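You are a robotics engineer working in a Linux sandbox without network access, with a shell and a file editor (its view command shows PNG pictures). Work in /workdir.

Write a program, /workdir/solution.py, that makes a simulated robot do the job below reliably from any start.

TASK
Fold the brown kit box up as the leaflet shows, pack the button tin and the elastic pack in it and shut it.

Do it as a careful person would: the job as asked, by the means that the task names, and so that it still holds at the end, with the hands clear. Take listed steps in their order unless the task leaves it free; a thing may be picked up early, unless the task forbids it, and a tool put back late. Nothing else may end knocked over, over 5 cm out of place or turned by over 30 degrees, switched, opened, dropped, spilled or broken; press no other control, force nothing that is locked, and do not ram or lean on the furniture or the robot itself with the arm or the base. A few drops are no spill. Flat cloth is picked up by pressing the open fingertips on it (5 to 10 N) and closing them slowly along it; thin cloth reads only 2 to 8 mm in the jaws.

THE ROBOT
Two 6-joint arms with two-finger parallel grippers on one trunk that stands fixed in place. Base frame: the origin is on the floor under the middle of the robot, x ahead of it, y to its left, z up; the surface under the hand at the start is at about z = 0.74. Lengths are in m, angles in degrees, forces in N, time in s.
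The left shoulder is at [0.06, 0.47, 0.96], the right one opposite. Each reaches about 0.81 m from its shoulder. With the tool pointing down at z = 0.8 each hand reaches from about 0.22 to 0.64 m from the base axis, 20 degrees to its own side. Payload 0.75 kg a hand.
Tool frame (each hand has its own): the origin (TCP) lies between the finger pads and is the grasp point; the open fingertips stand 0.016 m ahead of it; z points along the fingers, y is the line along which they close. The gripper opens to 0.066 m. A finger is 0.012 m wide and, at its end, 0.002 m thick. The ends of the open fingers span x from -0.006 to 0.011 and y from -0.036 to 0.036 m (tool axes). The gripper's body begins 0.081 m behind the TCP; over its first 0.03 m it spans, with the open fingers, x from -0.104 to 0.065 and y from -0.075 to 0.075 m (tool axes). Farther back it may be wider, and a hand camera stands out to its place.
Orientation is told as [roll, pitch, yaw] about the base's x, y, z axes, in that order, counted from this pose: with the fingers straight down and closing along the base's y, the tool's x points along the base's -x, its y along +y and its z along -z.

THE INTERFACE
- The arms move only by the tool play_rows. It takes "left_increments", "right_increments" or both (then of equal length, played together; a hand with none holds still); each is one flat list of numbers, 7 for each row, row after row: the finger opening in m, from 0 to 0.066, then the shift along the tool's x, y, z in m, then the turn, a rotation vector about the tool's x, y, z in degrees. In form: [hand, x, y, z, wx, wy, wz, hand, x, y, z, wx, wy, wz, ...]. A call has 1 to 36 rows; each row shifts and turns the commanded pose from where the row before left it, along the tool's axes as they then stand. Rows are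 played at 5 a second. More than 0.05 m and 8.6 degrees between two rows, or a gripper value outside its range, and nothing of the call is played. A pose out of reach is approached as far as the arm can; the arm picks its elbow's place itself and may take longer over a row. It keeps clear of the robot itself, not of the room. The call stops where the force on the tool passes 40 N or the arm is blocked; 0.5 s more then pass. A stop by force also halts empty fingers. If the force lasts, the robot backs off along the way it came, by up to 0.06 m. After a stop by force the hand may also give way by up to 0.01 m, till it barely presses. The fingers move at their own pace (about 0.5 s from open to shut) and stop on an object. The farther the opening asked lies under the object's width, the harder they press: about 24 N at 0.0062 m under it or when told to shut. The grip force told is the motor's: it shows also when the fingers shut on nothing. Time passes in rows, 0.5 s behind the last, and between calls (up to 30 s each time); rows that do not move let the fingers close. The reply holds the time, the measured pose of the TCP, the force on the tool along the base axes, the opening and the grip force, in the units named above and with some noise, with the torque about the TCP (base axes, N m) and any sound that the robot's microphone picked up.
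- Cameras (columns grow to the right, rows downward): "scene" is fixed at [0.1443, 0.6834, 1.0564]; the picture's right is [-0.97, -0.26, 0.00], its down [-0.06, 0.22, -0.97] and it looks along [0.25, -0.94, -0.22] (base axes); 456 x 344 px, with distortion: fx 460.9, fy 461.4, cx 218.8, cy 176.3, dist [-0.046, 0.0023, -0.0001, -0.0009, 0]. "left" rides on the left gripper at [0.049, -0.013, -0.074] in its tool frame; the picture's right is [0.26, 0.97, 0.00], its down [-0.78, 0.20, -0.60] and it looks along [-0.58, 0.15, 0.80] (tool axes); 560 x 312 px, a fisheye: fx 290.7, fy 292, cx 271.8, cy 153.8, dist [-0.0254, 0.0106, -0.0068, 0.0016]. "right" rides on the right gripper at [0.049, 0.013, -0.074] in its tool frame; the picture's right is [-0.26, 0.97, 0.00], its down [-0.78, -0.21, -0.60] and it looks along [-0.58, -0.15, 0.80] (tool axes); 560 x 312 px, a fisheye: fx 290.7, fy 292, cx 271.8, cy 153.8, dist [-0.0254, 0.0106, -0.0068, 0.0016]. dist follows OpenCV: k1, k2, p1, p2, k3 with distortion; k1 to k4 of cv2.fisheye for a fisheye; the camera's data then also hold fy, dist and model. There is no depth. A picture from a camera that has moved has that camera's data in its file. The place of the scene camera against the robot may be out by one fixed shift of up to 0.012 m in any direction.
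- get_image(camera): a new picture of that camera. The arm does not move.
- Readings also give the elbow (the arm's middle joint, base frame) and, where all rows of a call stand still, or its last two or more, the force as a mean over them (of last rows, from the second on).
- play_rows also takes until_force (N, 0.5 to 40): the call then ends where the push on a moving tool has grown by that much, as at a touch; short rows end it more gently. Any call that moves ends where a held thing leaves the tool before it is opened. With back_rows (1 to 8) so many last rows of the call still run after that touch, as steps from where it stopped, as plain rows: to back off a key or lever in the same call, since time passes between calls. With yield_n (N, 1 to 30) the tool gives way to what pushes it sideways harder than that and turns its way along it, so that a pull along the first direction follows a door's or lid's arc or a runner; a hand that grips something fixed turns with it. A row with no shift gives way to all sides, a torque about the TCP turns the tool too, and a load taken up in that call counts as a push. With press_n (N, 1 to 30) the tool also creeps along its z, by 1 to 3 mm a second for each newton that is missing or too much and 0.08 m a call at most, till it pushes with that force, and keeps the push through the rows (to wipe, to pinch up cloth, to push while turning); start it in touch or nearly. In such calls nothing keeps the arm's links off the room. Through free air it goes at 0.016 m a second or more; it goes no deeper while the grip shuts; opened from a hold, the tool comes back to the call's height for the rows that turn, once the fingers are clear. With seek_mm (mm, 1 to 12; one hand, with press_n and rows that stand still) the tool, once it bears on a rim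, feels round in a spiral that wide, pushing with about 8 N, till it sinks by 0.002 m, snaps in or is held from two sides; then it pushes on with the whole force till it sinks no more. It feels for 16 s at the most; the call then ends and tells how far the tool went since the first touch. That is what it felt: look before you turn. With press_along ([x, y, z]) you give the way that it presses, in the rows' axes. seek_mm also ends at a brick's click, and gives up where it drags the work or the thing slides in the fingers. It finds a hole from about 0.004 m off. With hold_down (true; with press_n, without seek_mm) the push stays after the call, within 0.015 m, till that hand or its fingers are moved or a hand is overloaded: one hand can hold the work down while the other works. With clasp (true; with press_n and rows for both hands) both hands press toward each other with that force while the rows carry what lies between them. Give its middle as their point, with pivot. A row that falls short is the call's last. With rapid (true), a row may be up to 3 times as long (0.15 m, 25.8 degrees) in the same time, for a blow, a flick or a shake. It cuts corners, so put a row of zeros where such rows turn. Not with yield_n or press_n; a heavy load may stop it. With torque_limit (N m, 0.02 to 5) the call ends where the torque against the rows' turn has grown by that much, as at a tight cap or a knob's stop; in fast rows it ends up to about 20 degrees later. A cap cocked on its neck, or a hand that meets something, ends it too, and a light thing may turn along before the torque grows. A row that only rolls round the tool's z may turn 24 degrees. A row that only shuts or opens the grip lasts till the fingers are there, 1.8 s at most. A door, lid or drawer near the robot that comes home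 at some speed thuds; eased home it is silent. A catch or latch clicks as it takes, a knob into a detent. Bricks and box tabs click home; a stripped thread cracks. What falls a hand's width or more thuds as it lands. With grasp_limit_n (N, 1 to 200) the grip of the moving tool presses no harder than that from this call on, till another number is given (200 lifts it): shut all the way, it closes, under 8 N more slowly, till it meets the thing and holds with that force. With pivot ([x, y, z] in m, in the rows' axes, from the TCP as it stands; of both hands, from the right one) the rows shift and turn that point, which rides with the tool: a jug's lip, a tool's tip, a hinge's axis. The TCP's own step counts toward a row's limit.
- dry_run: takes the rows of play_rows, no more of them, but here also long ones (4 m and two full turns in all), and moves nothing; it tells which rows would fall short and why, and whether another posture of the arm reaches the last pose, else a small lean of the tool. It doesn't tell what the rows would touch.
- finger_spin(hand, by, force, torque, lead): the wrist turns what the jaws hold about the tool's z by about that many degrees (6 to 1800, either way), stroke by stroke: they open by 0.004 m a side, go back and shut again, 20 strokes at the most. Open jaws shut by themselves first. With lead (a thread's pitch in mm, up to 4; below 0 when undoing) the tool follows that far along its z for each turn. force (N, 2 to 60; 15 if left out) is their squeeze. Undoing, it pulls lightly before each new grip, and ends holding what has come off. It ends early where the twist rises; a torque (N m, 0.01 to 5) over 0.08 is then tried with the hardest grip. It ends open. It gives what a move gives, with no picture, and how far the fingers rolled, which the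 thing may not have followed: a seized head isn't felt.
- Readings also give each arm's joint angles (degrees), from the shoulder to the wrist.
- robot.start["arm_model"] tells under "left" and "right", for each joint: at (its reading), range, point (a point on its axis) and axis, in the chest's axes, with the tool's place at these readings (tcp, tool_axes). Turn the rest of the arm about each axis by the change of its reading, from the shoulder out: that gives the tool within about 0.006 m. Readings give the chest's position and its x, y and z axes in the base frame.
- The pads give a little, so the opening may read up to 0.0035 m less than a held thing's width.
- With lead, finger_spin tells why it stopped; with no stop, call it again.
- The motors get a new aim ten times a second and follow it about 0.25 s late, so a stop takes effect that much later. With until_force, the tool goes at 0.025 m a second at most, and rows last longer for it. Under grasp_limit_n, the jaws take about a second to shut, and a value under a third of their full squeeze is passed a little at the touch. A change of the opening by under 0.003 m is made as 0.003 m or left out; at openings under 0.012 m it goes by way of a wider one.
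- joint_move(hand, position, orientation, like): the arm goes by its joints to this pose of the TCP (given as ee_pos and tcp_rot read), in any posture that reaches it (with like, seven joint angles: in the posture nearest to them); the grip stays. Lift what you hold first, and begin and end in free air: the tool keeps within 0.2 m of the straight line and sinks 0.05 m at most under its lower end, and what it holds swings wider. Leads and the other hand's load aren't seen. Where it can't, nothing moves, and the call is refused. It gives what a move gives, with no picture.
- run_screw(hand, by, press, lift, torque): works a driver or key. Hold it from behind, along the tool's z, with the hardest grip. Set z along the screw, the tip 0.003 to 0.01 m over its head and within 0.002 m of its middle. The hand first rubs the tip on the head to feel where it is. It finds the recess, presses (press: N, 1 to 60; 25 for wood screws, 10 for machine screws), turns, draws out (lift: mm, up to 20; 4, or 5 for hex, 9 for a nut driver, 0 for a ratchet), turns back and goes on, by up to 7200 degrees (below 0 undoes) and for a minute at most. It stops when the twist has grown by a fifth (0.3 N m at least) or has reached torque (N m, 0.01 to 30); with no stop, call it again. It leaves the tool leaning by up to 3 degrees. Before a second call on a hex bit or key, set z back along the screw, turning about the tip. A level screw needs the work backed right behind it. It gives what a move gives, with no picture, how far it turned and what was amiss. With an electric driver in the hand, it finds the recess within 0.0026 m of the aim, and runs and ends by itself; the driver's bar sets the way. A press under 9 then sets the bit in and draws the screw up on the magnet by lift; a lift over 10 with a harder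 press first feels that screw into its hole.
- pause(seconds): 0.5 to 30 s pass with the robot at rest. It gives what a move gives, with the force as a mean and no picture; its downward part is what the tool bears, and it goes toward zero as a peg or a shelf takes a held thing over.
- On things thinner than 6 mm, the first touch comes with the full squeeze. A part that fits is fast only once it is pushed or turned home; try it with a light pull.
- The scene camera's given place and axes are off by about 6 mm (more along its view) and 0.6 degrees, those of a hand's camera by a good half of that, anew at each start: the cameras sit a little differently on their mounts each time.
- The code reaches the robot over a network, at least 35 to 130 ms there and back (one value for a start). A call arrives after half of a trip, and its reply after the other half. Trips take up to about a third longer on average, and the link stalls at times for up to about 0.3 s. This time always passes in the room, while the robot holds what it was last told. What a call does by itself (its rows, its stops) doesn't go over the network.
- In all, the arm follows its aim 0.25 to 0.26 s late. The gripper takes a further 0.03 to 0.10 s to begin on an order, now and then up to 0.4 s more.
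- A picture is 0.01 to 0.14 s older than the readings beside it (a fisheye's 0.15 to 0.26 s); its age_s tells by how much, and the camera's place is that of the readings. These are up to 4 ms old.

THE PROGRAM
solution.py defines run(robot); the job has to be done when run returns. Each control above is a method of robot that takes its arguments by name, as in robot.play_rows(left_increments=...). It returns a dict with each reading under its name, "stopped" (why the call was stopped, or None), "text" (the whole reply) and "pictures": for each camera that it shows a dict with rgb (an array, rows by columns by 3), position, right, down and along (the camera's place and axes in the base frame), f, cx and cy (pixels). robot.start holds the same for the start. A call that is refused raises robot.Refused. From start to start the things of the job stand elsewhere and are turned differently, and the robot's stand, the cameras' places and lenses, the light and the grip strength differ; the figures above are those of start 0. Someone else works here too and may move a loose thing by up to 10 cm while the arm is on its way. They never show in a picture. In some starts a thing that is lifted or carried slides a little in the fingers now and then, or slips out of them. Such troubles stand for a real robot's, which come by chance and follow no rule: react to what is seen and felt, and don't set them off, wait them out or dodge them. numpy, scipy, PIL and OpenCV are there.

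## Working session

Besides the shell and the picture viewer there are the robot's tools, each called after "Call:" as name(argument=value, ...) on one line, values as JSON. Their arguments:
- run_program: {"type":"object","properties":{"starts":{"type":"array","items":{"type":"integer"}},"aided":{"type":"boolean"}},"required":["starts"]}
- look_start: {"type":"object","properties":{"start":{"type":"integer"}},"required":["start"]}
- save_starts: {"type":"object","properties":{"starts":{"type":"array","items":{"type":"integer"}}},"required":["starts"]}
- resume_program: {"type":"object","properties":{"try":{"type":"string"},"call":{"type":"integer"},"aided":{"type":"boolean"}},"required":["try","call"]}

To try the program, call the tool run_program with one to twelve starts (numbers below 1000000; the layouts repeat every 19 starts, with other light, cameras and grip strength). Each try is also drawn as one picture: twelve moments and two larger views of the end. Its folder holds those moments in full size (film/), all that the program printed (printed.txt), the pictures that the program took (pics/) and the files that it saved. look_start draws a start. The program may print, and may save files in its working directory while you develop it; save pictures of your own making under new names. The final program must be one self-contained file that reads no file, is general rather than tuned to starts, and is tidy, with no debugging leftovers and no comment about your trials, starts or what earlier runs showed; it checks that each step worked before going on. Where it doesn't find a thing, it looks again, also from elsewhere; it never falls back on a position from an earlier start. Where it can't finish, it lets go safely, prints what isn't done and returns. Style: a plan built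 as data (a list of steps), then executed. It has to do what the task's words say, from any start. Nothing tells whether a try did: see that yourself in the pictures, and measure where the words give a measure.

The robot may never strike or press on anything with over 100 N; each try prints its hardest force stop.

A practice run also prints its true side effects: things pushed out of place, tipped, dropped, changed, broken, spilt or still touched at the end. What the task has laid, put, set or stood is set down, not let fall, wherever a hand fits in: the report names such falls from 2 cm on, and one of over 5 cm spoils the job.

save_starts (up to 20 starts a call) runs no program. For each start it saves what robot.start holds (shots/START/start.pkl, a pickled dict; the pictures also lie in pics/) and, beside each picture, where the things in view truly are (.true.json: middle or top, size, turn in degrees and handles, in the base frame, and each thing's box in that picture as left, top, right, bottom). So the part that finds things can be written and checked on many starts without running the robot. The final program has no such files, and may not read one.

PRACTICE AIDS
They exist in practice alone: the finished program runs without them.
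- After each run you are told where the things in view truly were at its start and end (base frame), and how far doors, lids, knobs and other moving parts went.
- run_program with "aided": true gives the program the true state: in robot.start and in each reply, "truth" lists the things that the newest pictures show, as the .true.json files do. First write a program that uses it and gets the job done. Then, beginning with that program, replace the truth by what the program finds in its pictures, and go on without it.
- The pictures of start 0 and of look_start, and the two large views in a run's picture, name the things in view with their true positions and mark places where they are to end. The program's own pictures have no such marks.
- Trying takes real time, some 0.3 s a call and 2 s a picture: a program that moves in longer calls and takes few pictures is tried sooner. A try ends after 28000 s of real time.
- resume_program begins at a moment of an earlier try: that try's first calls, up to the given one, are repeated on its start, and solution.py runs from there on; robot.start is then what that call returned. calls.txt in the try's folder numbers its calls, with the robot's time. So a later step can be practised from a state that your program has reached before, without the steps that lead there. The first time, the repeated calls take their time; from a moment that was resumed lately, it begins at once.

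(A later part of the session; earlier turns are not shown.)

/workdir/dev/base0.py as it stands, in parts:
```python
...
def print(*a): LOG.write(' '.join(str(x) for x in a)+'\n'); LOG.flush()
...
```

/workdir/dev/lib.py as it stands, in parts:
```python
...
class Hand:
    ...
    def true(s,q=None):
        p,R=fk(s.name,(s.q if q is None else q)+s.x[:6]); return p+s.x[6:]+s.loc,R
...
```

```bash
cd /workdir; cat dev/steps.py; echo ------; cat dev/back.py; echo -----; cat dev/e16.py dev/e17.py
```

```text
def hold(h,p=None):
    p0,A={'left':((0,55,3),aim(40,-75,90)),'right':((0,-50,3),aim(40,85,180))}[h.name]; p=p0 if p is None else (*p,3)
    h.go((np.array(p)-A[:,2]*40+[0,0,50],A,0)); press(h,p,A,0,22 if h.name=="left" else 15,'hold')
def gripside(W,s,v,lean=0):
    R=W.R; n='side'+'RL'[s>0]; a=angles(W)[n]; p,M=spot(n,{n:a},127*s,v,1.5); A=rotm(np.radians([0,s*min(90-a,10)*.5,0]))@aim(lean,90,-90)
    R.go((p-A[:,2]*50,A,34),(p,),(p,),(p,),(p,),(p,A,0),(p,),(p,),tag='grip'); log('open',R.open); assert R.open>.0005
def letgo(h,g=30,d=50):
    t,A=h.tip(); h.go((t,A,g),(t,),(t,),(t-A[:,2]*d,),tag='off')
def fork(u,v,w,lean,g,az=-90):
    A=aim(lean,az,az-90); return at((u,v,w),A,g,np.sign(A[1,1])),A,g

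pol=lambda r,a,c=(86.6,1.5):(c[0]+r*np.cos(np.radians(a)),c[1]+r*np.sin(np.radians(a)))
def pinch(W,s):
    R=W.R; u=118.5*s; T=lambda a:aim(a,90+90*s,-90); R.loc[:]=0
    R.go(((u,-105,80),T(2.5),62)); R.go(((u,-105,10),),speed=100,tol=2.5)
    p=(u,-105,2); R.go((p,),speed=30,push=(0,0,-12),tag='down')
    R.go(*[(p,T(2.5),g) for g in (58.9,55.8,52.7,49.6,46.5) for k in range(2)],(p,T(1.5)),(p,T(.3)),(p,),*[(p,None,g) for g in (43.4,43.4,43.4,40.3,40.3,40.3,37.2,37.2,0,0)],tag='slit'); log('open',R.open)
    assert .04<R.open<.045
    R.go(R.tip(),push=(0,0,0))
def tilt(W,s):
    R=W.R; p0,A=R.tip(); f=lambda a:about(p0,A,(p0[0]-25.2*s,0,p0[2]+2.5),(0,-s,0),a)
    R.go(*[f(a) for a in range(5,51,5)],tag='a50',turn=30)
    p,Rr=f(50); R.go((p,Rr,46),(p,Rr,46),(p-Rr[:,2]*20+[0,0,12],),tag='away')
def over(W,s,top=150):
    R=W.R; n='side'+'RL'[s>0]; A=aim(30,90,-90); sd=np.sign(A[0,1])*s
    def f(a,k=1,g=46):
        e,M=spot(n,{n:a},s*145.5,-20); F=M[:,2]*k*(6+max(0,a-132)*.3)
        if a<=90: return touch(e-[0,0,12],np.array([s,0,0.]),A,g,sd,12,0),A,g,F*[1,1,.5]
        e,M=spot(n,{n:a},s*134,-20); return at(e-M[:,2]*(a>105)*1.5,A,g,sd),A,g,F
    a0=f(20)[0]+[9*s,0,2]; R.go((R.tip()[0]*[1,1,0]+[0,0,85],))
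    R.go((a0+[0,0,70],A,46),(a0,),tag="out")
    R.go(f(20,0),*[f(a) for a in (30,40,50,60,75,90,105,120,130,140,top)],speed=60,tag='top')
    W.wait(10)
    R.go(f(135,.6),f(120,.4),f(105,.2),f(91,0),f(70,0),(f(70)[0]+[0,0,35],),speed=100,tag='back')
def shift(W,x,y):
    gripside(W,1,-50); carry(W,W.R,x,y); letgo(W.R); W.rebox()
def ear(W,s,e,top=146):
    h=W.L if e>0 else W.R; A=aim(42,-82 if s>0 else -100,90) if e>0 else aim(45,90,-90); sd=int(np.sign(A[0,1])*s); g=56
    n=('fear' if e>0 else 'bear')+'RL'[s>0]; ang=angles(W)
    f=lambda a,bite=2:(lay(n,{**ang,n:a},s*109,e*(83.2+(45 if a<60 else 40)),A,g,sd,bite=bite),)
    a0=at((s*(104+56*np.sin(np.radians(10-min(ang[n],-10)))),e*116,12),A,g,sd)
    h.go((a0+[0,20*e,60],A,g)); h.go((a0+[0,15*e,15],),(a0,),speed=100,tag='a0')
    h.go((at((s*110,e*119,12),A,g,sd),),*[f(a) for a in (0,15,30,45)],tag='e45',speed=70)
    h.go(*[f(a) for a in (60,75,90,105,120,135,top)],tag='ear',speed=70)
    W.wait(2)
    h.go(f(125),f(105),f(85),f(68),(f(68)[0]+[0,10*e,55],),tag='back',speed=100); assert angles(W)[n]>60
def side(lam,sw): return rotm(np.radians([-lam,0,0]))@aim(sw,0,180)
def crease(W):
    L,R=W.L,W.R; u=-45
    gripside(W,-1,45); t,A=R.tip(); R.go((t+[5,0,45],),speed=60,tag='lift')
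    def fk_(v,w,g,lam=48): A=side(lam,0); return at((u,v,w),A,g,1),A,g
    L.go(fk_(205,12,44),fk_(165,11,44),speed=80,tag='under')
    R.go((t+[0,0,20],),speed=60,tag='lower')
    L.go(fk_(150,10,40),fk_(143,11,26),fk_(137,12,13),*[fk_(133,13,0)]*3,speed=40,tag='shut'); log('open',L.open)
    letgo(R); R.go(((-40,-80,90),aim(40,85,180),0))
    Rb,tb=W.B; d=Rb.T@(np.array([.35,-.14,.74])-tb)*1000
    def st(k): return np.array([u,133,5])+d*k,side(48-58*k,18*k)
    L.go(st(0),push=(0,0,-4),tag='press')
    for ks in ((.15,.3),(.45,.6),(.8,1)): L.go(*[st(k) for k in ks],speed=40,turn=25,tag='k%.1f'%ks[-1])
    W.wait(2); W.rebox(.35,-.14); hold(R,(-20,-20)); W.rebox()
def lift(W):
    L=W.L; t,A=L.tip(); u=t[0]; log('depth',t)
    L.go((t,A),push=(0,0,0))
    f=lambda F:(np.array([u,*pol(48,F)]),side(-5,18))
    L.go(*[f(F) for F in (10,20,30,40,50,58)],speed=50,tag='F60'); W.wait(1)
    L.go(f(45),(*f(35),30),(f(35)[0]+[0,15,65],),tag='off')
def straddle(u,F,T,I,lam,N=0,g=None,d=9,bite=1,gap=0,dn=0):
    A=side(lam,15-.5*max(0,lam-10)); e=spot('inner',dict(front=F,top=T,inner=I),u,187.5,0)[0]
    psi=np.radians(F+T+I); t=np.array([0,np.cos(psi),np.sin(psi)]); n=np.array([0,t[2],-t[1]]); p=e-d*t+n*(2*max(0,t[2])-bite)
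    o,M=spot('front',dict(front=F),u,100,-gap)
    if g is None: g=(o-p)@M[:,2]/(A[:,1]@M[:,2])
    return at(p,A,g,-1),A,g,-n*N-[0,0,dn]
def roll(W):
    L=W.L; u=-20; pl=lambda *a,**k:straddle(u,*a,**k)
    def pp(r,a,lam,g): A=side(lam,15-1.0*max(0,lam-10)); return at((u,*pol(r,a)),A,g,-1),A,g
    L.go(pp(115,45,35,20),pp(75,17,35,20),pp(56,17,35,20),speed=100,tag='in')
    L.go(*[pp(47,a,35-a*.16,20+a*.25) for a in (25,40,55,70,84)],speed=60,tag='F80'); W.wait(2)
    L.go(pp(47,65,22,40),pp(50,50,22,45),pp(70,47,22,45),speed=100,tag='free')
    L.go(pl(42,46,2,24,0,58,bite=-4),pl(52,52,3,26,1,58),pl(61,60,4,28,2,58),pl(70,70,6,30,4,58),speed=60,tag='J75')
    L.go(pl(73,82,8,26,5,58),pl(73,94,14,24,8,58),speed=60,tag='seat'); W.wait(2)
    L.go(pl(76,86,8,24,5,58),pl(82,80,6,24,5,58),pl(88,78,6,24,5,58),speed=60,tag='F88')
    for F,T,I,lam,N in ((89,88,12,22,7),(89,90,30,17,7),(89,90,50,10,4)):
        L.go(pl(F,T,I,lam,N,gap=5),speed=60,tag='I%d'%I); assert W.ang['F']>60; log(L.open)
    A=side(0,15); c=lambda g:((u,88.5-g/2,19),A,g,(0,0,0))
    L.go(c(26),c(20),tag='g20'); L.go(c(15),c(11),tag='g11'); L.go((*c(9)[:2],0),c(9)[:1],c(9)[:1],tag='shut'); log(L.open)
------
def cloud(g,sides=(-1,1)):
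    d=np.repeat(np.arange(0,80,2.),10); k=np.tile(np.repeat(np.linspace(0,1,5),2),40); o=np.tile([0,1],200)
    return np.concatenate([np.c_[(-4.9-.364*d)*(1-k)+(4.9+.23*d)*k,sd*(g/2+np.where(o,2+.364*d,.087*d)),-d] for sd in sides])
def behind(ang,u,v,A,g,sd,end=-338.4,bite=0):
    """finger sd lies against the lid's outer face, tip at (u,v)"""
    R,t=frame('lid',ang); m=np.array([u,v,0.])-R.T@A[:,1]*sd*g/2; Q=m+cloud(g,(sd,))@(R.T@A).T
    m[2]-=Q[Q[:,1]>end,2].max()-bite
    return R@m+t
def gripfront(W):
    L=W.L; u=-10; A=side(0,15); p=(u,83.2,12)
    L.go(((u,83.2,85),A,32)); L.go((p,),(p,),(p,),(p,A,0),(p,),(p,),speed=80,tag='grip'); log(L.open); L.go((p,),push=(0,0,-22),tag='hold'); W.rebox()
def reear(W,s,top=160):
    h=W.R; e=-1; A=aim(45,90,-90); sd=int(np.sign(A[0,1])*s); g=56; n='bear'+'RL'[s>0]; ang=angles(W)
    f=lambda a,bite=2:(lay(n,{**ang,n:a},s*109,e*(83.2+(45 if a<60 else 40)),A,g,sd,bite=bite),)
    h.go((f(60)[0]+[0,-10,70],A,g)); h.go(f(60),*[f(a) for a in (75,90,105,120,135,148,top)],tag='ear',speed=70)
    W.wait(4)
    h.go(f(135),f(110),f(85),f(68),(f(68)[0]+[0,10*e,65],),tag='back',speed=100)
def takeback(W):
    L,R=W.L,W.R; u=-10; A=side(0,15); p=(u,83.2,12)
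    Ar=aim(50,90,180); sd=-np.sign(Ar[1,1]); q=at((0,-320,8),Ar,60,sd)
    R.go(((-30,-130,130),aim(40,90,180),60),(q-Ar[:,2]*130,Ar,60),tag='ready'); L.go((p,),push=(0,0,0))
    L.go(*[about(p,A,(0,88,0),(-1,0,0),b) for b in (5,10)],turn=15,tag='tilt'); log([t['centre'] for t in W.truth if 'flap' in t['name']])
    R.go((q,),speed=90,tag='under')
    L.go(*[about(p,A,(0,88,0),(-1,0,0),b) for b in (5,0)],turn=20); L.go((p,),push=(0,0,-22),tag='hold'); W.rebox()
    def f(B):
        A=aim(min(50,92-B),90,180); g=np.interp(B,[10,45],[60,40]); return behind(dict(back=B),0,-318,A,g,sd),A,g
    R.go(*[f(B) for B in (8,16,24)],speed=70,tag='B24'); R.go(f(32),f(40),speed=90,tag='B40'); assert W.ang['B']>25
    R.go(*[f(B) for B in range(48,89,8)],speed=110,tag='B88'); W.wait(1)
def outer(B,u,v,w,a,g,s,k=0):
    """fork along the lid, its outer finger's tip at (u,v,w) of the lid, rolled by a about the wing's hinge"""
    p,M=spot('lid',dict(back=B),u,v,w); A=M@rotm([0,-s*np.radians(a),0])@rotm([0,0,np.radians(s*k)])@aim(90,90,90-90*s)
    return at(p,A,g,-np.sign((M.T@A)[2,1]*np.cos(np.radians(a))+(M.T@A)[0,1]*-s*np.sin(np.radians(a)))),A,g
def visit1(W,s,B,B1,top=150,dwell=10):
    R=W.R; r=32; v=-267
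    def f(a,g=0,B=B):
        t=np.radians(a); e=1.5 if g else 0; return outer(B,s*(92+r*np.cos(t)+e*np.sin(t)),v,1.5+r*np.sin(t)-e*np.cos(t),a,g,s,11)
    if B>70: R.go(outer(B,s*45,-280,0,0,55,s),outer(B,s*85,-268,0,0,40,s,4),f(0,22),speed=100,ramp=60,tag='wing'); R.go(f(0,10),f(0),f(0),f(0),ramp=60,tag='shut')
    else:
        p,A,g=f(0); R.go((p-A[:,2]*95,A,64)); R.go((p,),(p,),(p,A,0),(p,),(p,),speed=100,tag='shut')
    log(R.open); assert R.open>.0005
    R.go(*[f(a) for a in (15,30,45)],tag='a45',turn=45); log(R.open); R.go(*[f(a,0,B+(B1-B)*(a-45)/60) for a in (60,75,90,105)],tag='a105',turn=45)
    for a in (120,135,top): R.go(f(a-7,0,B1),f(a,0,B1),tag='a%d'%a); log(R.open)
    W.pic('scene'); W.wait(dwell)
    p,A,g=f(92,0,B1); R.go(f(130,0,B1),f(110,0,B1),(p,A),(p,A,24),(p,),(p-A[:,2]*35,),(p-A[:,2]*95,),turn=50,speed=100,tag='back')
def flap(W,B0,top=143,dwell=15,B1=4):
    R=W.R
    def f(B,a,g=0):
        p,M=spot('flap',dict(back=B,flap=a),-18,-312,1.5); return p,M@aim(90,90,180),g
    p,A,g=f(B0,-5); R.go((p-A[:,2]*55,A,64)); R.go((p,),(p,),(p,A,0),(p,),(p,),speed=100,tag='shut'); log(R.open); assert R.open>.0005
    R.go(*[f(B0+(B1-B0)*k/8,top*k/9) for k in range(1,9)],tag='a8',turn=40); R.go(f(B1,top),tag='top'); W.pic('scene'); W.wait(dwell)
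    p,A,g=f(24,86,26); R.go(f(B1+4,120),f(16,100),f(24,86),(p,A,g),(p,),(p-A[:,2]*60,),turn=45,speed=100,tag='back')
def prod(B,th,s,lean,g=0):
    A=aim(lean,90,180); p,M=spot('lid',dict(back=B,lid=th),0,-135.4-s,0)
    return at(p,A,g,-np.sign(A[1,1])),A,g
def hook(w,lean,g=20,v=89.5): A=side(lean,15-.5*lean); return at((-10,v,w),A,g,1),A,g
def close(W,B0):
    L,R=W.L,W.R; p,A,g=prod(B0-6,0,138,66,64)
    R.go((p-A[:,2]*70+[0,0,60],A,g)); R.go((p-A[:,2]*60,),(p,),speed=100,tag='under')
    R.go(*[prod(B,0,138,66,64) for B in np.linspace(B0+4,90,8)],speed=100,tag='B90')
    R.go(prod(90,12,135,72,64),prod(90,26,130,76,64),prod(90,26,100,74,30),prod(90,26,72,66),speed=70,ramp=50,tag='t26'); W.pic('scene')
    t,A=L.tip(); L.go((t,A),push=(0,0,0)); L.go(hook(14,0,12),hook(15,0),hook(21,20,22),ramp=40,speed=60,tag='h20'); L.go(hook(30,40,24),speed=60,tol=2.5,tag='hook')
    R.go(prod(90,36,72,55),prod(90,46,72,48),prod(90,54,72,42),speed=50,tag='t54'); W.cp('t54')
def tuck(W):
    L,R=W.L,W.R
    for th in (62,68,73,77,81,84): R.go(prod(90,th,72,42-(th-54)*.4),speed=50,tag='t%d'%th)
    L.go(hook(42,40,24,100),hook(75,40,24,125),hook(110,35,20,180),speed=80,tag='out'); W.cp('tucked')
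    for th in (84,87,90,92,95):
        R.go(prod(90,th,72,30),speed=20,tag='t%d'%th); R.go(prod(90,74,72,30),speed=30,tag='  up')
-----

def run(robot):
    W=World(robot); L,R=W.L,W.R
    L.go(((0,120,120),aim(40,-75,90),0)); pinch(W,1); carry(W,R,.345,-.19); tilt(W,1); W.rebox()
    hold(L); W.rebox(); over(W,1); unpress(L,back=(0,40)); shift(W,.38,-.185)
    pinch(W,-1); tilt(W,-1); W.rebox(); hold(L); W.rebox(); over(W,-1); W.rebox(); W.cp('sides')
    ear(W,-1,-1); ear(W,1,-1); W.rebox(); unpress(L,80,(0,60)); hold(R); W.rebox(); ear(W,1,1); ear(W,-1,1); W.cp('ears')
    L.go(fork(-50,215,70,45,30)); unpress(R,80); W.rebox(); crease(W); lift(W); W.rebox(); W.cp('lifted')
    roll(W); W.pic('scene'); W.pic('left'); W.cp('rolled'); W.save()
def run(robot):
    W=World(robot); L,R=W.L,W.R; W.rebox(); B=lambda:min(45,W.ang['B']+W.ang['Lid']*.75)
    close(W,B()); tuck(W)
```

```bash
cd /workdir; cat dev/cam0.py dev/vis.py; cat dev/mock.py dev/x.sh dev/xr.sh dev/lg.sh dev/mont.py
```

```text
import numpy as np, cv2
def axes(c): return np.array([c['right'],c['down'],c['along']],float)
def proj_cam(c,Q):
    k=c['dist']
    if c['model']=='fisheye':
        r=np.hypot(Q[...,0],Q[...,1])+1e-12; th=np.arctan2(r,Q[...,2]); t2=th*th
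        s=th*(1+t2*(k[0]+t2*(k[1]+t2*(k[2]+t2*k[3]))))/r
        x,y=Q[...,0]*s,Q[...,1]*s
    else:
        a,b=Q[...,0]/Q[...,2],Q[...,1]/Q[...,2]; r2=a*a+b*b; d=1+r2*(k[0]+r2*(k[1]+r2*k[4]))
        x=a*d+2*k[2]*a*b+k[3]*(r2+2*a*a); y=b*d+k[2]*(r2+2*b*b)+2*k[3]*a*b
    return np.stack([c['f']*x+c['cx'],c['fy']*y+c['cy']],-1)
def proj(c,P): return proj_cam(c,(np.asarray(P)-c['position'])@axes(c).T)
def rays_cam(c,uv):
    uv=np.asarray(uv,float); K=np.array([[c['f'],0,c['cx']],[0,c['fy'],c['cy']],[0,0,1.]])
    f=cv2.fisheye.undistortPoints if c['model']=='fisheye' else cv2.undistortPoints
    n=f(uv.reshape(-1,1,2),K,np.array(c['dist'],float)).reshape(-1,2)
    d=np.c_[n,np.ones(len(n))]; return d/np.linalg.norm(d,axis=1,keepdims=True)
def on_plane(c,uv,z):
    d=rays_cam(c,uv)@axes(c); return c['position']+d*((z-c['position'][2])/d[:,2])[:,None]
def rect(c,o,yaw,ur,vr,res,z=0.743):
    u=np.arange(ur[0],ur[1],res); v=np.arange(vr[0],vr[1],res); V,U=np.meshgrid(v,u)
    a=np.radians(yaw); P=np.stack([o[0]+U*np.cos(a)-V*np.sin(a),o[1]+U*np.sin(a)+V*np.cos(a),np.full_like(U,z)],-1)
    uv=proj(c,P).astype(np.float32)
    return cv2.remap(c['rgb'],uv[...,0],uv[...,1],cv2.INTER_CUBIC)
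import numpy as np, cv2
from scipy.spatial.transform import Rotation as Rot
from cam0 import *
TABLE=0.74; HALF=1.5
def rotm(v): return cv2.Rodrigues(np.asarray(v,float))[0]
def mirror(poly): return [(-u,v) for u,v in poly][::-1]
def sym(half): return half+mirror(half)
SIDE=[(96.5,-83.2),(145.5,-83.2),(145.5,83.2),(96.5,83.2)]
FEAR=[(100,83.2),(143.6,83.2),(143.6,122),(133.5,141.6),(100,141.6)]
BEAR=[(100,-83.2),(100,-139.2),(133,-139.2),(143.4,-120),(143.4,-83.2)]
WING=[(92,-141),(92,-290.7),(131.7,-277),(131.7,-186),(122,-166),(108.3,-149)]
# name: parent, point on hinge, axis, outline
PANELS={'base':(None,None,None,sym([(96.5,-86.6),(96.5,86.6)])),
 'front':('base',(0,86.6),(1,0),sym([(95,86.6),(95,135.7)])),
 'top':('front',(0,135.7),(1,0),sym([(93,135.7),(93,142.5)])),
 'inner':('top',(0,142.5),(1,0),sym([(92,142.5),(92,187.5),(72,187.5),(70,190.7),(40,190.7),(38,187.5)])),
 'back':('base',(0,-86.6),(-1,0),sym([(95,-135.4),(95,-86.6)])),
 'lid':('back',(0,-135.4),(-1,0),sym([(92,-298.1),(92,-135.4)])),
 'flap':('lid',(0,-298.1),(-1,0),sym([(76,-338),(88,-298.1)]))}
for s,t in ((1,'L'),(-1,'R')):
    m=(lambda p:p) if s>0 else mirror
    PANELS['side'+t]=('base',(96.5*s,0),(0,-s),m(SIDE))
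    PANELS['fear'+t]=('side'+t,(0,83.2),(1,0),m(FEAR))
    PANELS['bear'+t]=('side'+t,(0,-83.2),(-1,0),m(BEAR))
    PANELS['wing'+t]=('lid',(92*s,0),(0,-s),m(WING))
OUT=sym([(75.5,-338.4),(87,-299),(92,-298.1),(93,-290.5),(131.7,-277),(131.7,-186),(122,-166),(108.3,-149),(94,-141.5),(100,-139.2),(133,-139.2),(143.4,-120),(143.4,-83.2),(145.5,-83),(145.5,83),(143.6,83.2),(143.6,122),(133.5,141.6),(100,141.6),(94,142.5),(91.3,187.7),(72,187.7),(68,190.7),(39,190.7),(35,187.7)])
def samples(poly,step=5,minlen=9):
    P=[];N=[]
    for a,b in zip(poly,poly[1:]+poly[:1]):
        a=np.array(a,float);b=np.array(b,float);L=np.linalg.norm(b-a)
        if L<minlen: continue
        n=max(1,int(L/step)); t=(np.arange(n)+.5)/n
        P+=list(a+t[:,None]*(b-a)); N+=[np.array([b[1]-a[1],a[0]-b[0]])/L]*n
    return np.array(P),np.array(N)
def grab(im,uv):
    uv=uv.astype(np.float32); return cv2.remap(im,uv[...,0],uv[...,1],cv2.INTER_LINEAR,borderMode=cv2.BORDER_REPLICATE)
def fit_flat(c,Rcb,tcb,radii=(25,14,8,5,3,3),prior=(0.02,0.05),dbg=None,poly=None):
    """Rcb,tcb: box->camera. refine 6 dof"""
    rgb=cv2.GaussianBlur(c['rgb'].astype(np.float32),(0,0),0.7); H,W=rgb.shape[:2]
    P,N=samples(poly or OUT); P=np.c_[P,np.zeros(len(P))]/1000; N=np.c_[N,np.zeros(len(N))]; T=np.cross([0,0,1],N)
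    x=np.zeros(6)
    def pose(x): d=rotm(x[3:]); return d@Rcb, d@tcb+x[:3]
    def pr(x,X): R,t=pose(x); return proj_cam(c,X@R.T+t)
    g=np.mgrid[-90:90:10,-290:180:10].reshape(2,-1).T/1000; uv=pr(x,np.c_[g,np.zeros(len(g))])
    ok=(uv[:,0]>0)&(uv[:,0]<W)&(uv[:,1]>0)&(uv[:,1]<H)
    col=grab(rgb,uv[ok][None])[0]; col=col[(col[:,0]>60)&(col[:,0]>1.2*col[:,2])]
    al=np.median(col[:,2]/col[:,0]); lev=np.median(col[:,0])
    G=rgb[...,2]-al*rgb[...,0]; dark=cv2.dilate((rgb.max(2)<0.42*lev).astype(np.uint8),np.ones((1,1)))
    dark=cv2.dilate(cv2.morphologyEx(dark,cv2.MORPH_OPEN,np.ones((4,4))),np.ones((5,5))).astype(np.float32)
    for r in radii:
        R,t=pose(x); eye=-R.T@t
        X=P.copy(); X[:,2]=np.where(((eye-P)*N).sum(1)>0,0,0.003)
        uv=pr(x,X); tt=pr(x,X+0.001*T)-uv; tt/=np.linalg.norm(tt,axis=1,keepdims=True); n=np.c_[tt[:,1],-tt[:,0]]
        n*=np.sign(((pr(x,X+0.001*N)-uv)*n).sum(1))[:,None]
        o=np.arange(-r-1,r+1.01,0.5); S=uv[:,None]+o[None,:,None]*n[:,None]
        prof=(grab(G,S)+grab(G,S+tt[:,None])+grab(G,S-tt[:,None]))/3; bad=(grab(dark,S)>0)|(S[...,0]<2)|(S[...,0]>W-3)|(S[...,1]<2)|(S[...,1]>H-3)
        d=(prof[:,2:]-prof[:,:-2]); d[bad[:,1:-1]]=0; oo=o[1:-1]
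        k=np.argmax(d*np.exp(-0.5*(oo/r)**2),1).clip(1,len(oo)-2); i=np.arange(len(k))
        a,b,e=d[i,k-1],d[i,k],d[i,k+1]; off=oo[k]+0.25*np.clip((a-e)/np.minimum(a-2*b+e,-1e-6),-1,1)
        ok=(b>0.025*lev)&(a>0)&(e>0)&~bad[:,len(o)//2]
        tgt=uv+off[:,None]*n
        for it in range(3):
            u0=pr(x,X); res=((u0-tgt)*n).sum(1)[ok]
            J=np.stack([((pr(x+1e-5*e_,X)-u0)*n).sum(1)[ok]/1e-5 for e_ in np.eye(6)],1)
            w=1/(1+(res/max(0.5,r/5))**2); W0=np.repeat(1/np.array(prior)**2,3)*max(1,r*r/9)
            x=x-np.linalg.solve(J.T@(J*w[:,None])+np.diag(W0),J.T@(w*res)+W0*x)
    if dbg is not None: dbg.update(uv=pr(x,X),ok=ok,res=res,X=X,dark=dark,al=al,lev=lev,N=N,scale=((pr(x,X+0.001*N)-pr(x,X))*n).sum(1),cov=np.linalg.inv(J.T@(J*w[:,None])+np.diag(W0)))
    return pose(x)+(int((np.abs(res)<1).sum()),np.median(np.abs(res)))
def box_pose(things):
    d={x['name']:x for x in things}; b=d['brown kit box']
    return rotm([0,0,np.radians(b['yaw']+180)]), np.array(b['centre'][:2]+[TABLE])

FING=[[(-2.6,0,16),(7.1,0,16)],[(-23.5,6.5,-42),(-2.6,0,16)],[(7.1,1.5,16),(14,13,-14)]]
def fit_fingers(c,o,A,g,FING=FING,dbg=None):
    """o,A nominal camera place and axes in tool frame -> refined"""
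    X=[];T=[];ID=[]
    for s in (-1,1):
        for j,(a,b) in enumerate(FING):
            a=np.array(a)*[1,s,1]/1000+[0,s*g/2,0]; b=np.array(b)*[1,s,1]/1000+[0,s*g/2,0]
            t=np.linspace(.25,.75,8) if j==0 else np.linspace(.06,.94,20)
            X+=list(a+t[:,None]*(b-a)); T+=[(b-a)/np.linalg.norm(b-a)*s]*len(t); ID+=[(s,j,tt) for tt in t]
    X=np.array(X);T=np.array(T)
    G=cv2.GaussianBlur(c['rgb'][...,0].astype(np.float32),(0,0),0.7); H,W=G.shape
    x=np.zeros(6)
    def pr(x,X): return proj_cam(c,(X-o-x[:3])@(rotm(x[3:])@A).T)
    for r in (22,12,6,3,2):
        uv=pr(x,X); tt=pr(x,X+0.001*T)-uv; tt/=np.linalg.norm(tt,axis=1,keepdims=True); n=np.c_[tt[:,1],-tt[:,0]]
        of=np.arange(-r-1,r+1.01,0.5); S=uv[:,None]+of[None,:,None]*n[:,None]
        prof=(grab(G,S)+grab(G,S+tt[:,None])+grab(G,S-tt[:,None]))/3
        d=prof[:,2:]-prof[:,:-2]; oo=of[1:-1]
        k=np.argmax(d/(prof[:,1:-1]+10)**(r>4)*np.exp(-0.5*(oo/r)**2),1).clip(1,len(oo)-2); i=np.arange(len(k))
        a,b,e=d[i,k-1],d[i,k],d[i,k+1]; off=oo[k]+0.25*np.clip((a-e)/np.minimum(a-2*b+e,-1e-6),-1,1)
        ok=(b>6)&(uv[:,1]<H-4); tgt=uv+off[:,None]*n
        for it in range(3):
            u0=pr(x,X); res=((u0-tgt)*n).sum(1)[ok]
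            J=np.stack([((pr(x+1e-5*e_,X)-u0)*n).sum(1)[ok]/1e-5 for e_ in np.eye(6)],1)
            w=1/(1+(res/max(0.5,r/5))**2); W0=np.repeat(1/np.array([0.003,0.003])**2,3)
            x=x-np.linalg.solve(J.T@(J*w[:,None])+np.diag(W0),J.T@(w*res)+W0*x)
    if dbg is not None: dbg.update(uv=pr(x,X),res=res,ok=ok,ID=np.array(ID),x=x)
    return o+x[:3],rotm(x[3:])@A,int((np.abs(res)<0.7).sum())
"""runs solution.py without the robot: reports least wrist pitch and largest reach per tag"""
import os,sys,pickle,numpy as np
src=open('/workdir/solution.py').read(); os.chdir('/tmp')
import re
src=re.sub(r'assert [^;\n]*','pass',src)
G={}; exec(src,G); W,H=G['World'],G['Hand']; st={}
class Rob:
    start=pickle.load(open('/workdir/shots/6/start.pkl','rb')); start['truth']=[]
em=H.emit
def emit(s,rows,g):
    em(s,rows,g); p,R,ax,pt=G['fk'](s.name,s.qd+s.x[:6],True); d=st.setdefault(s.name,[999,0,9,0,0,0])
    c=[p+R@np.array([x,y,z]) for x in(-.104,.065) for y in(-.075,.075) for z in(-.081,-.111)]
    d[0]=min(d[0],np.degrees(s.qd[4])); d[1]=max(d[1],np.linalg.norm(pt[3]-pt[0])); d[2]=min(d[2],min(k[2] for k in c)-.74); d[3]+=.2; d[5]=max(d[5],np.degrees(s.qd[4])); d[4]=max(d[4],np.degrees(abs(s.qd[5])))
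H.emit=emit
def rebox(s,*xy):
    if xy: s.B=np.eye(3),np.array([*xy,.74])
def play(s,rows,**k):
    for h in (s.L,s.R): h.q=h.qd.copy(); h.open=h.g
    s.last={'text':''}; return {'stopped':None}
W.play=play; W.rebox=rebox; W.wait=W.pic=W.cp=W.save=lambda *a,**k:None; H.look=H.settle=lambda *a,**k:None
def report(s,tag,*hs):
    if tag and any(d[0]<20 or d[5]>118 or d[1]>.57 or d[2]<.025 or d[4]>160 or len(sys.argv)>1 for d in st.values()): print(tag,' '.join('%s q4 %.0f..%.0f D<%.3f low%.0f %.0fs q5<%.0f'%(n[0],d[0],d[5],d[1],d[2]*1000,d[3],d[4]) for n,d in st.items() if d[0]<20 or d[5]>118 or d[1]>.57 or d[2]<.025 or d[4]>160 or len(sys.argv)>1),end='; ')
    if tag: st.clear()
W.report=report; G['log']=lambda *a:print(*a) if a[0]=='LIMIT' else None
if 'carry' in G:
    c0=G['carry']
    def carry(W,h,x,y,yaw=0,**k): c0(W,h,x,y,yaw,**k); W.B=G['Rz'](np.radians(yaw)),np.array([x,y,.74])
    G['carry']=carry
i0=W.__init__
def init(s,r):
    i0(s,r); s.ang.update({k:v for k,v in dict(sL=84,sR=84,feL=0,feR=0,beL=0,beR=0).items() if s.ang.get(k,0)<1})
W.__init__=init
G['run'](Rob()); print('mock ok')
dev/mk.sh dev/cam0.py dev/vis.py dev/kin.py dev/lib.py "$@"
#!/bin/bash
# xr.sh run_dir cpname file : build with state
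cd /workdir; echo "STATE='$(cat runs/$1/cp_$2.txt)'" > dev/state.py; grep "CP $2 " runs/$1/log.txt; dev/mk.sh dev/cam0.py dev/vis.py dev/kin.py dev/lib.py dev/state.py "${@:3}"
#!/bin/bash
# lg.sh [grep -v pattern] [fields to drop]: compact log of the last run
cd /workdir; D=$(ls -d runs/* | tail -1); echo $D; grep -v -E "^(${1:-zzz})" $D/log.txt | sed -E "s/ m\[[-0-9 ]*\]//g; s/ (${2:-zzz})=[-0-9]*//g; s/ z0 y0 t0//"; date; python3 dev/mont.py v/a.png 3 0.9 $D/pics/*.png 2>/dev/null
import sys, cv2, numpy as np
def mont(files, out, cols=3, scale=1.0, labels=None):
    ims=[cv2.imread(f) if isinstance(f,str) else f for f in files]
    ims=[cv2.resize(i,None,fx=scale,fy=scale,interpolation=cv2.INTER_CUBIC if scale>1 else cv2.INTER_AREA) for i in ims]
    h=max(i.shape[0] for i in ims); w=max(i.shape[1] for i in ims)
    rows=(len(ims)+cols-1)//cols
    M=np.zeros((rows*h,cols*w,3),np.uint8)
    for k,i in enumerate(ims):
        r,c=divmod(k,cols); M[r*h:r*h+i.shape[0],c*w:c*w+i.shape[1]]=i
        lab=labels[k] if labels else (files[k].split('/')[-3]+'/'+files[k].split('/')[-1] if isinstance(files[k],str) and files[k].count('/')>=2 else str(k))
        cv2.putText(M,lab,(c*w+3,r*h+14),0,0.45,(0,255,0),1)
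    cv2.imwrite(out,M)
if __name__=='__main__':
    mont(sys.argv[4:],sys.argv[1],int(sys.argv[2]),float(sys.argv[3]))
```

```bash
cd /workdir; tail -22 runs/058_start6/solution.py | cut -c1-330
```

```text
058: pinch+drag down 28N (T>72) -> open -> press top 20-28N => "heard: click, click", T90 I89. cp 058_start6 front 269. Dwell at T=95 helps. Retry if no click.
BACK PLAN: L grips front wall, tilts 20deg; R fork (lean50,g60) under flap; L lowers+presses; R raises B 88; visit1 each wing (grip-roll 95deg, tool vertical k=18, r=16,w=170);
 flap grip-crease to ~105 (low residual => holds lid shut); visit2 on table (P2 pins lid u=56, P1 r=24 to 158deg, hold 10s); pack; L presses wall top, R closes to 55; handover; R backstop; L tucks.
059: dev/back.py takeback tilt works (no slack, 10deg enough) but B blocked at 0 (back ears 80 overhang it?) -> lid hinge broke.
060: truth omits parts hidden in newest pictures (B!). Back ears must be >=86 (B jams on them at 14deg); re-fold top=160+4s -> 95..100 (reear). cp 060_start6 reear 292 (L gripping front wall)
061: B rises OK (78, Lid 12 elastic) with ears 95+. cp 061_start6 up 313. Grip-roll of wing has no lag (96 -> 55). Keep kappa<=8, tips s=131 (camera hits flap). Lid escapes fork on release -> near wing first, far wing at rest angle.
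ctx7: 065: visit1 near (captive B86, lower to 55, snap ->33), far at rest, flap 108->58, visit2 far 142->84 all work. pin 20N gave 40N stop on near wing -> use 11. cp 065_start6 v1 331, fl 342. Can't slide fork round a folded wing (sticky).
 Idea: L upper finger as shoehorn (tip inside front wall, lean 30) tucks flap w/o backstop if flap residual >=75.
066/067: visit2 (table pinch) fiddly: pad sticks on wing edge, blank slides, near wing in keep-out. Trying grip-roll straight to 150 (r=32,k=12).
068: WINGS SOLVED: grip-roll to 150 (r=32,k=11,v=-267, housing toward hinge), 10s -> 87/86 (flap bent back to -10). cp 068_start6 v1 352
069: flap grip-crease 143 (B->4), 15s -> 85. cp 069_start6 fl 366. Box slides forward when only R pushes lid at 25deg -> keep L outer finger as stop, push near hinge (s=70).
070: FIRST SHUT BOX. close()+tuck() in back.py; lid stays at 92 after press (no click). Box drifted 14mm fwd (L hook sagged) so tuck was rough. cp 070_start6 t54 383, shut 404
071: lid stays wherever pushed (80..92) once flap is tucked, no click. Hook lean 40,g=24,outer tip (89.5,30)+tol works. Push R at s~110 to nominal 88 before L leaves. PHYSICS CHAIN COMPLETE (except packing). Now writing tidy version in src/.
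        L.go(pl(F,T,I,lam,N,gap=5),speed=60,tag='I%d'%I); assert W.ang['F']>60; log(L.open)
    A=side(0,15); c=lambda g:((u,88.5-g/2,19),A,g,(0,0,0))
    L.go(c(26),c(20),tag='g20'); L.go(c(15),c(11),tag='g11'); L.go((*c(9)[:2],0),c(9)[:1],c(9)[:1],tag='shut'); log(L.open)
def fine(W,tag):
    a=angles(W); F,T,I=a['front'],a['top'],a['inner']
    lo=min(spot('inner',a,0,192.45,w)[0][2] for w in(0,3)); vs=[spot('inner',a,0,192.45,w)[0][1] for w in(0,3)]
    log(tag,F,T,I,'low %.2f v %.1f %.1f'%(lo,*vs),W.L.open,W.L.tip()[0],W.L.f)
def run(robot):
    W=World(robot); L,R=W.L,W.R; u=-20; W.rebox(); A=side(0,15); c=lambda g,w:((u,88-g/2,w),A,g)
    L.go(c(26,20),c(34,17)); L.go(c(34,12),c(30,7),push=(0,0,-6)); fine(W,'d')
    for g in (24,18,13): L.go(c(g,6),c(g,6)); fine(W,'g%d'%g)
    L.go((*c(9,6)[:2],0),c(9,6)[:1],c(9,6)[:1]); fine(W,'shut')
    t,A=L.tip(); L.go((t,A,14,(0,0,0)),(t,),(t,)); fine(W,'open')
    L.go((t+[0,0,16],),speed=40); fine(W,'up')
    L.go((t+[0,0,16],A,0),(t+[0,0,16],),(t+[0,0,16],),(t+[0,0,16],)); fine(W,'shut')
    for f in (10,20,28): L.go((t+[0,0,13],),push=(0,0,-f)); fine(W,'drag%d'%f)
    L.go((t+[0,0,6],),speed=20); fine(W,'slide')
    t,A=L.tip(); L.go((t,A,22,(0,0,0)),(t,),(t,)); fine(W,'open')
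    L.go((t+[0,0,75],),speed=60); fine(W,'up'); A=aim(8,0,90)
    L.go(((u,80,62),A,0),tol=1.5)
    for f in (10,20,28): L.go(((u,80,51),),speed=40,push=(0,0,-f)); fine(W,'press%d'%f)
    L.go(((u,80,62),),push=(0,0,0)); L.go(((u,90,110),)); fine(W,'off'); unpress(R,60); W.cp('front')
```

```bash
cd /workdir; ls shots/6 shots/6/pics; python3 - <<'E'
import pickle,json
d=pickle.load(open('shots/6/start.pkl','rb')); print([k for k in d]); print({k:(v if k!='rgb' else v.shape) for k,v in d['pictures']['right'].items()})
t=json.load(open('shots/6/pics/000_scene.true.json'))
for x in (t if isinstance(t,list) else t['things']):
    if 'kit box ' not in x['name'] or 'lid'==x['name'][-3:]: print(json.dumps(x)[:330])
E
```

```text
shots/6:
pics
start.pkl

shots/6/pics:
000_left.json
000_left.png
000_left.true.json
000_right.json
000_right.png
000_right.true.json
000_scene.json
000_scene.png
000_scene.true.json
['stopped', 'text', 'clock', 'left_ee_pos', 'left_tcp_rot', 'left_ft_force', 'left_moment', 'left_opening', 'left_gripper_force', 'left_joint angles', 'left_elbow', 'right_ee_pos', 'right_tcp_rot', 'right_ft_force', 'right_moment', 'right_opening', 'right_gripper_force', 'right_joint angles', 'right_elbow', 'chest position', 'chest axes', 'pictures', 'arm_model']
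{'position': array([ 0.2945, -0.0737,  1.0919]), 'right': array([ 0.2512,  0.9677, -0.0217]), 'down': array([ 0.7845, -0.1905,  0.59  ]), 'along': array([ 0.5669, -0.1653, -0.8071]), 'f': 290.7, 'cx': 271.8, 'cy': 153.8, 'fy': 292.0, 'dist': array([-0.0254,  0.0106, -0.0068,  0.0016]), 'model': 'fisheye', 'age_s': 0.178, 'rgb': (312, 560, 3)}
{"name": "brown kit box", "centre": [0.377, -0.12, 0.741], "size": [0.193, 0.173, 0.003], "yaw": 161.0, "tilt": 0, "foot_top_z": [0.74, 0.743], "box": [196, 144, 277, 196]}
{"name": "button tin", "centre": [0.428, 0.218, 0.755], "size": [0.066, 0.044, 0.02], "yaw": 29.0, "tilt": 0, "foot_top_z": [0.745, 0.765], "box": [161, 229, 190, 248]}
{"name": "elastic pack", "centre": [0.393, 0.294, 0.755], "size": [0.07, 0.046, 0.02], "yaw": 20.0, "tilt": 0, "foot_top_z": [0.745, 0.765], "box": [160, 254, 191, 274]}
{"name": "notions tray", "centre": [0.411, 0.256, 0.746], "size": [0.13, 0.2, 0.012], "yaw": 25.0, "tilt": 0, "foot_top_z": [0.74, 0.752], "box": [148, 222, 205, 289]}
{"name": "brown kit box lid", "centre": [0.308, -0.326, 0.741], "moves": "turns", "axis": [-0.95, 0.32, 0.0], "pivot": [0.334, -0.249, 0.741], "now": -0.0, "shut_open": [90.0, 0.0], "box": [238, 125, 264, 150]}
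```

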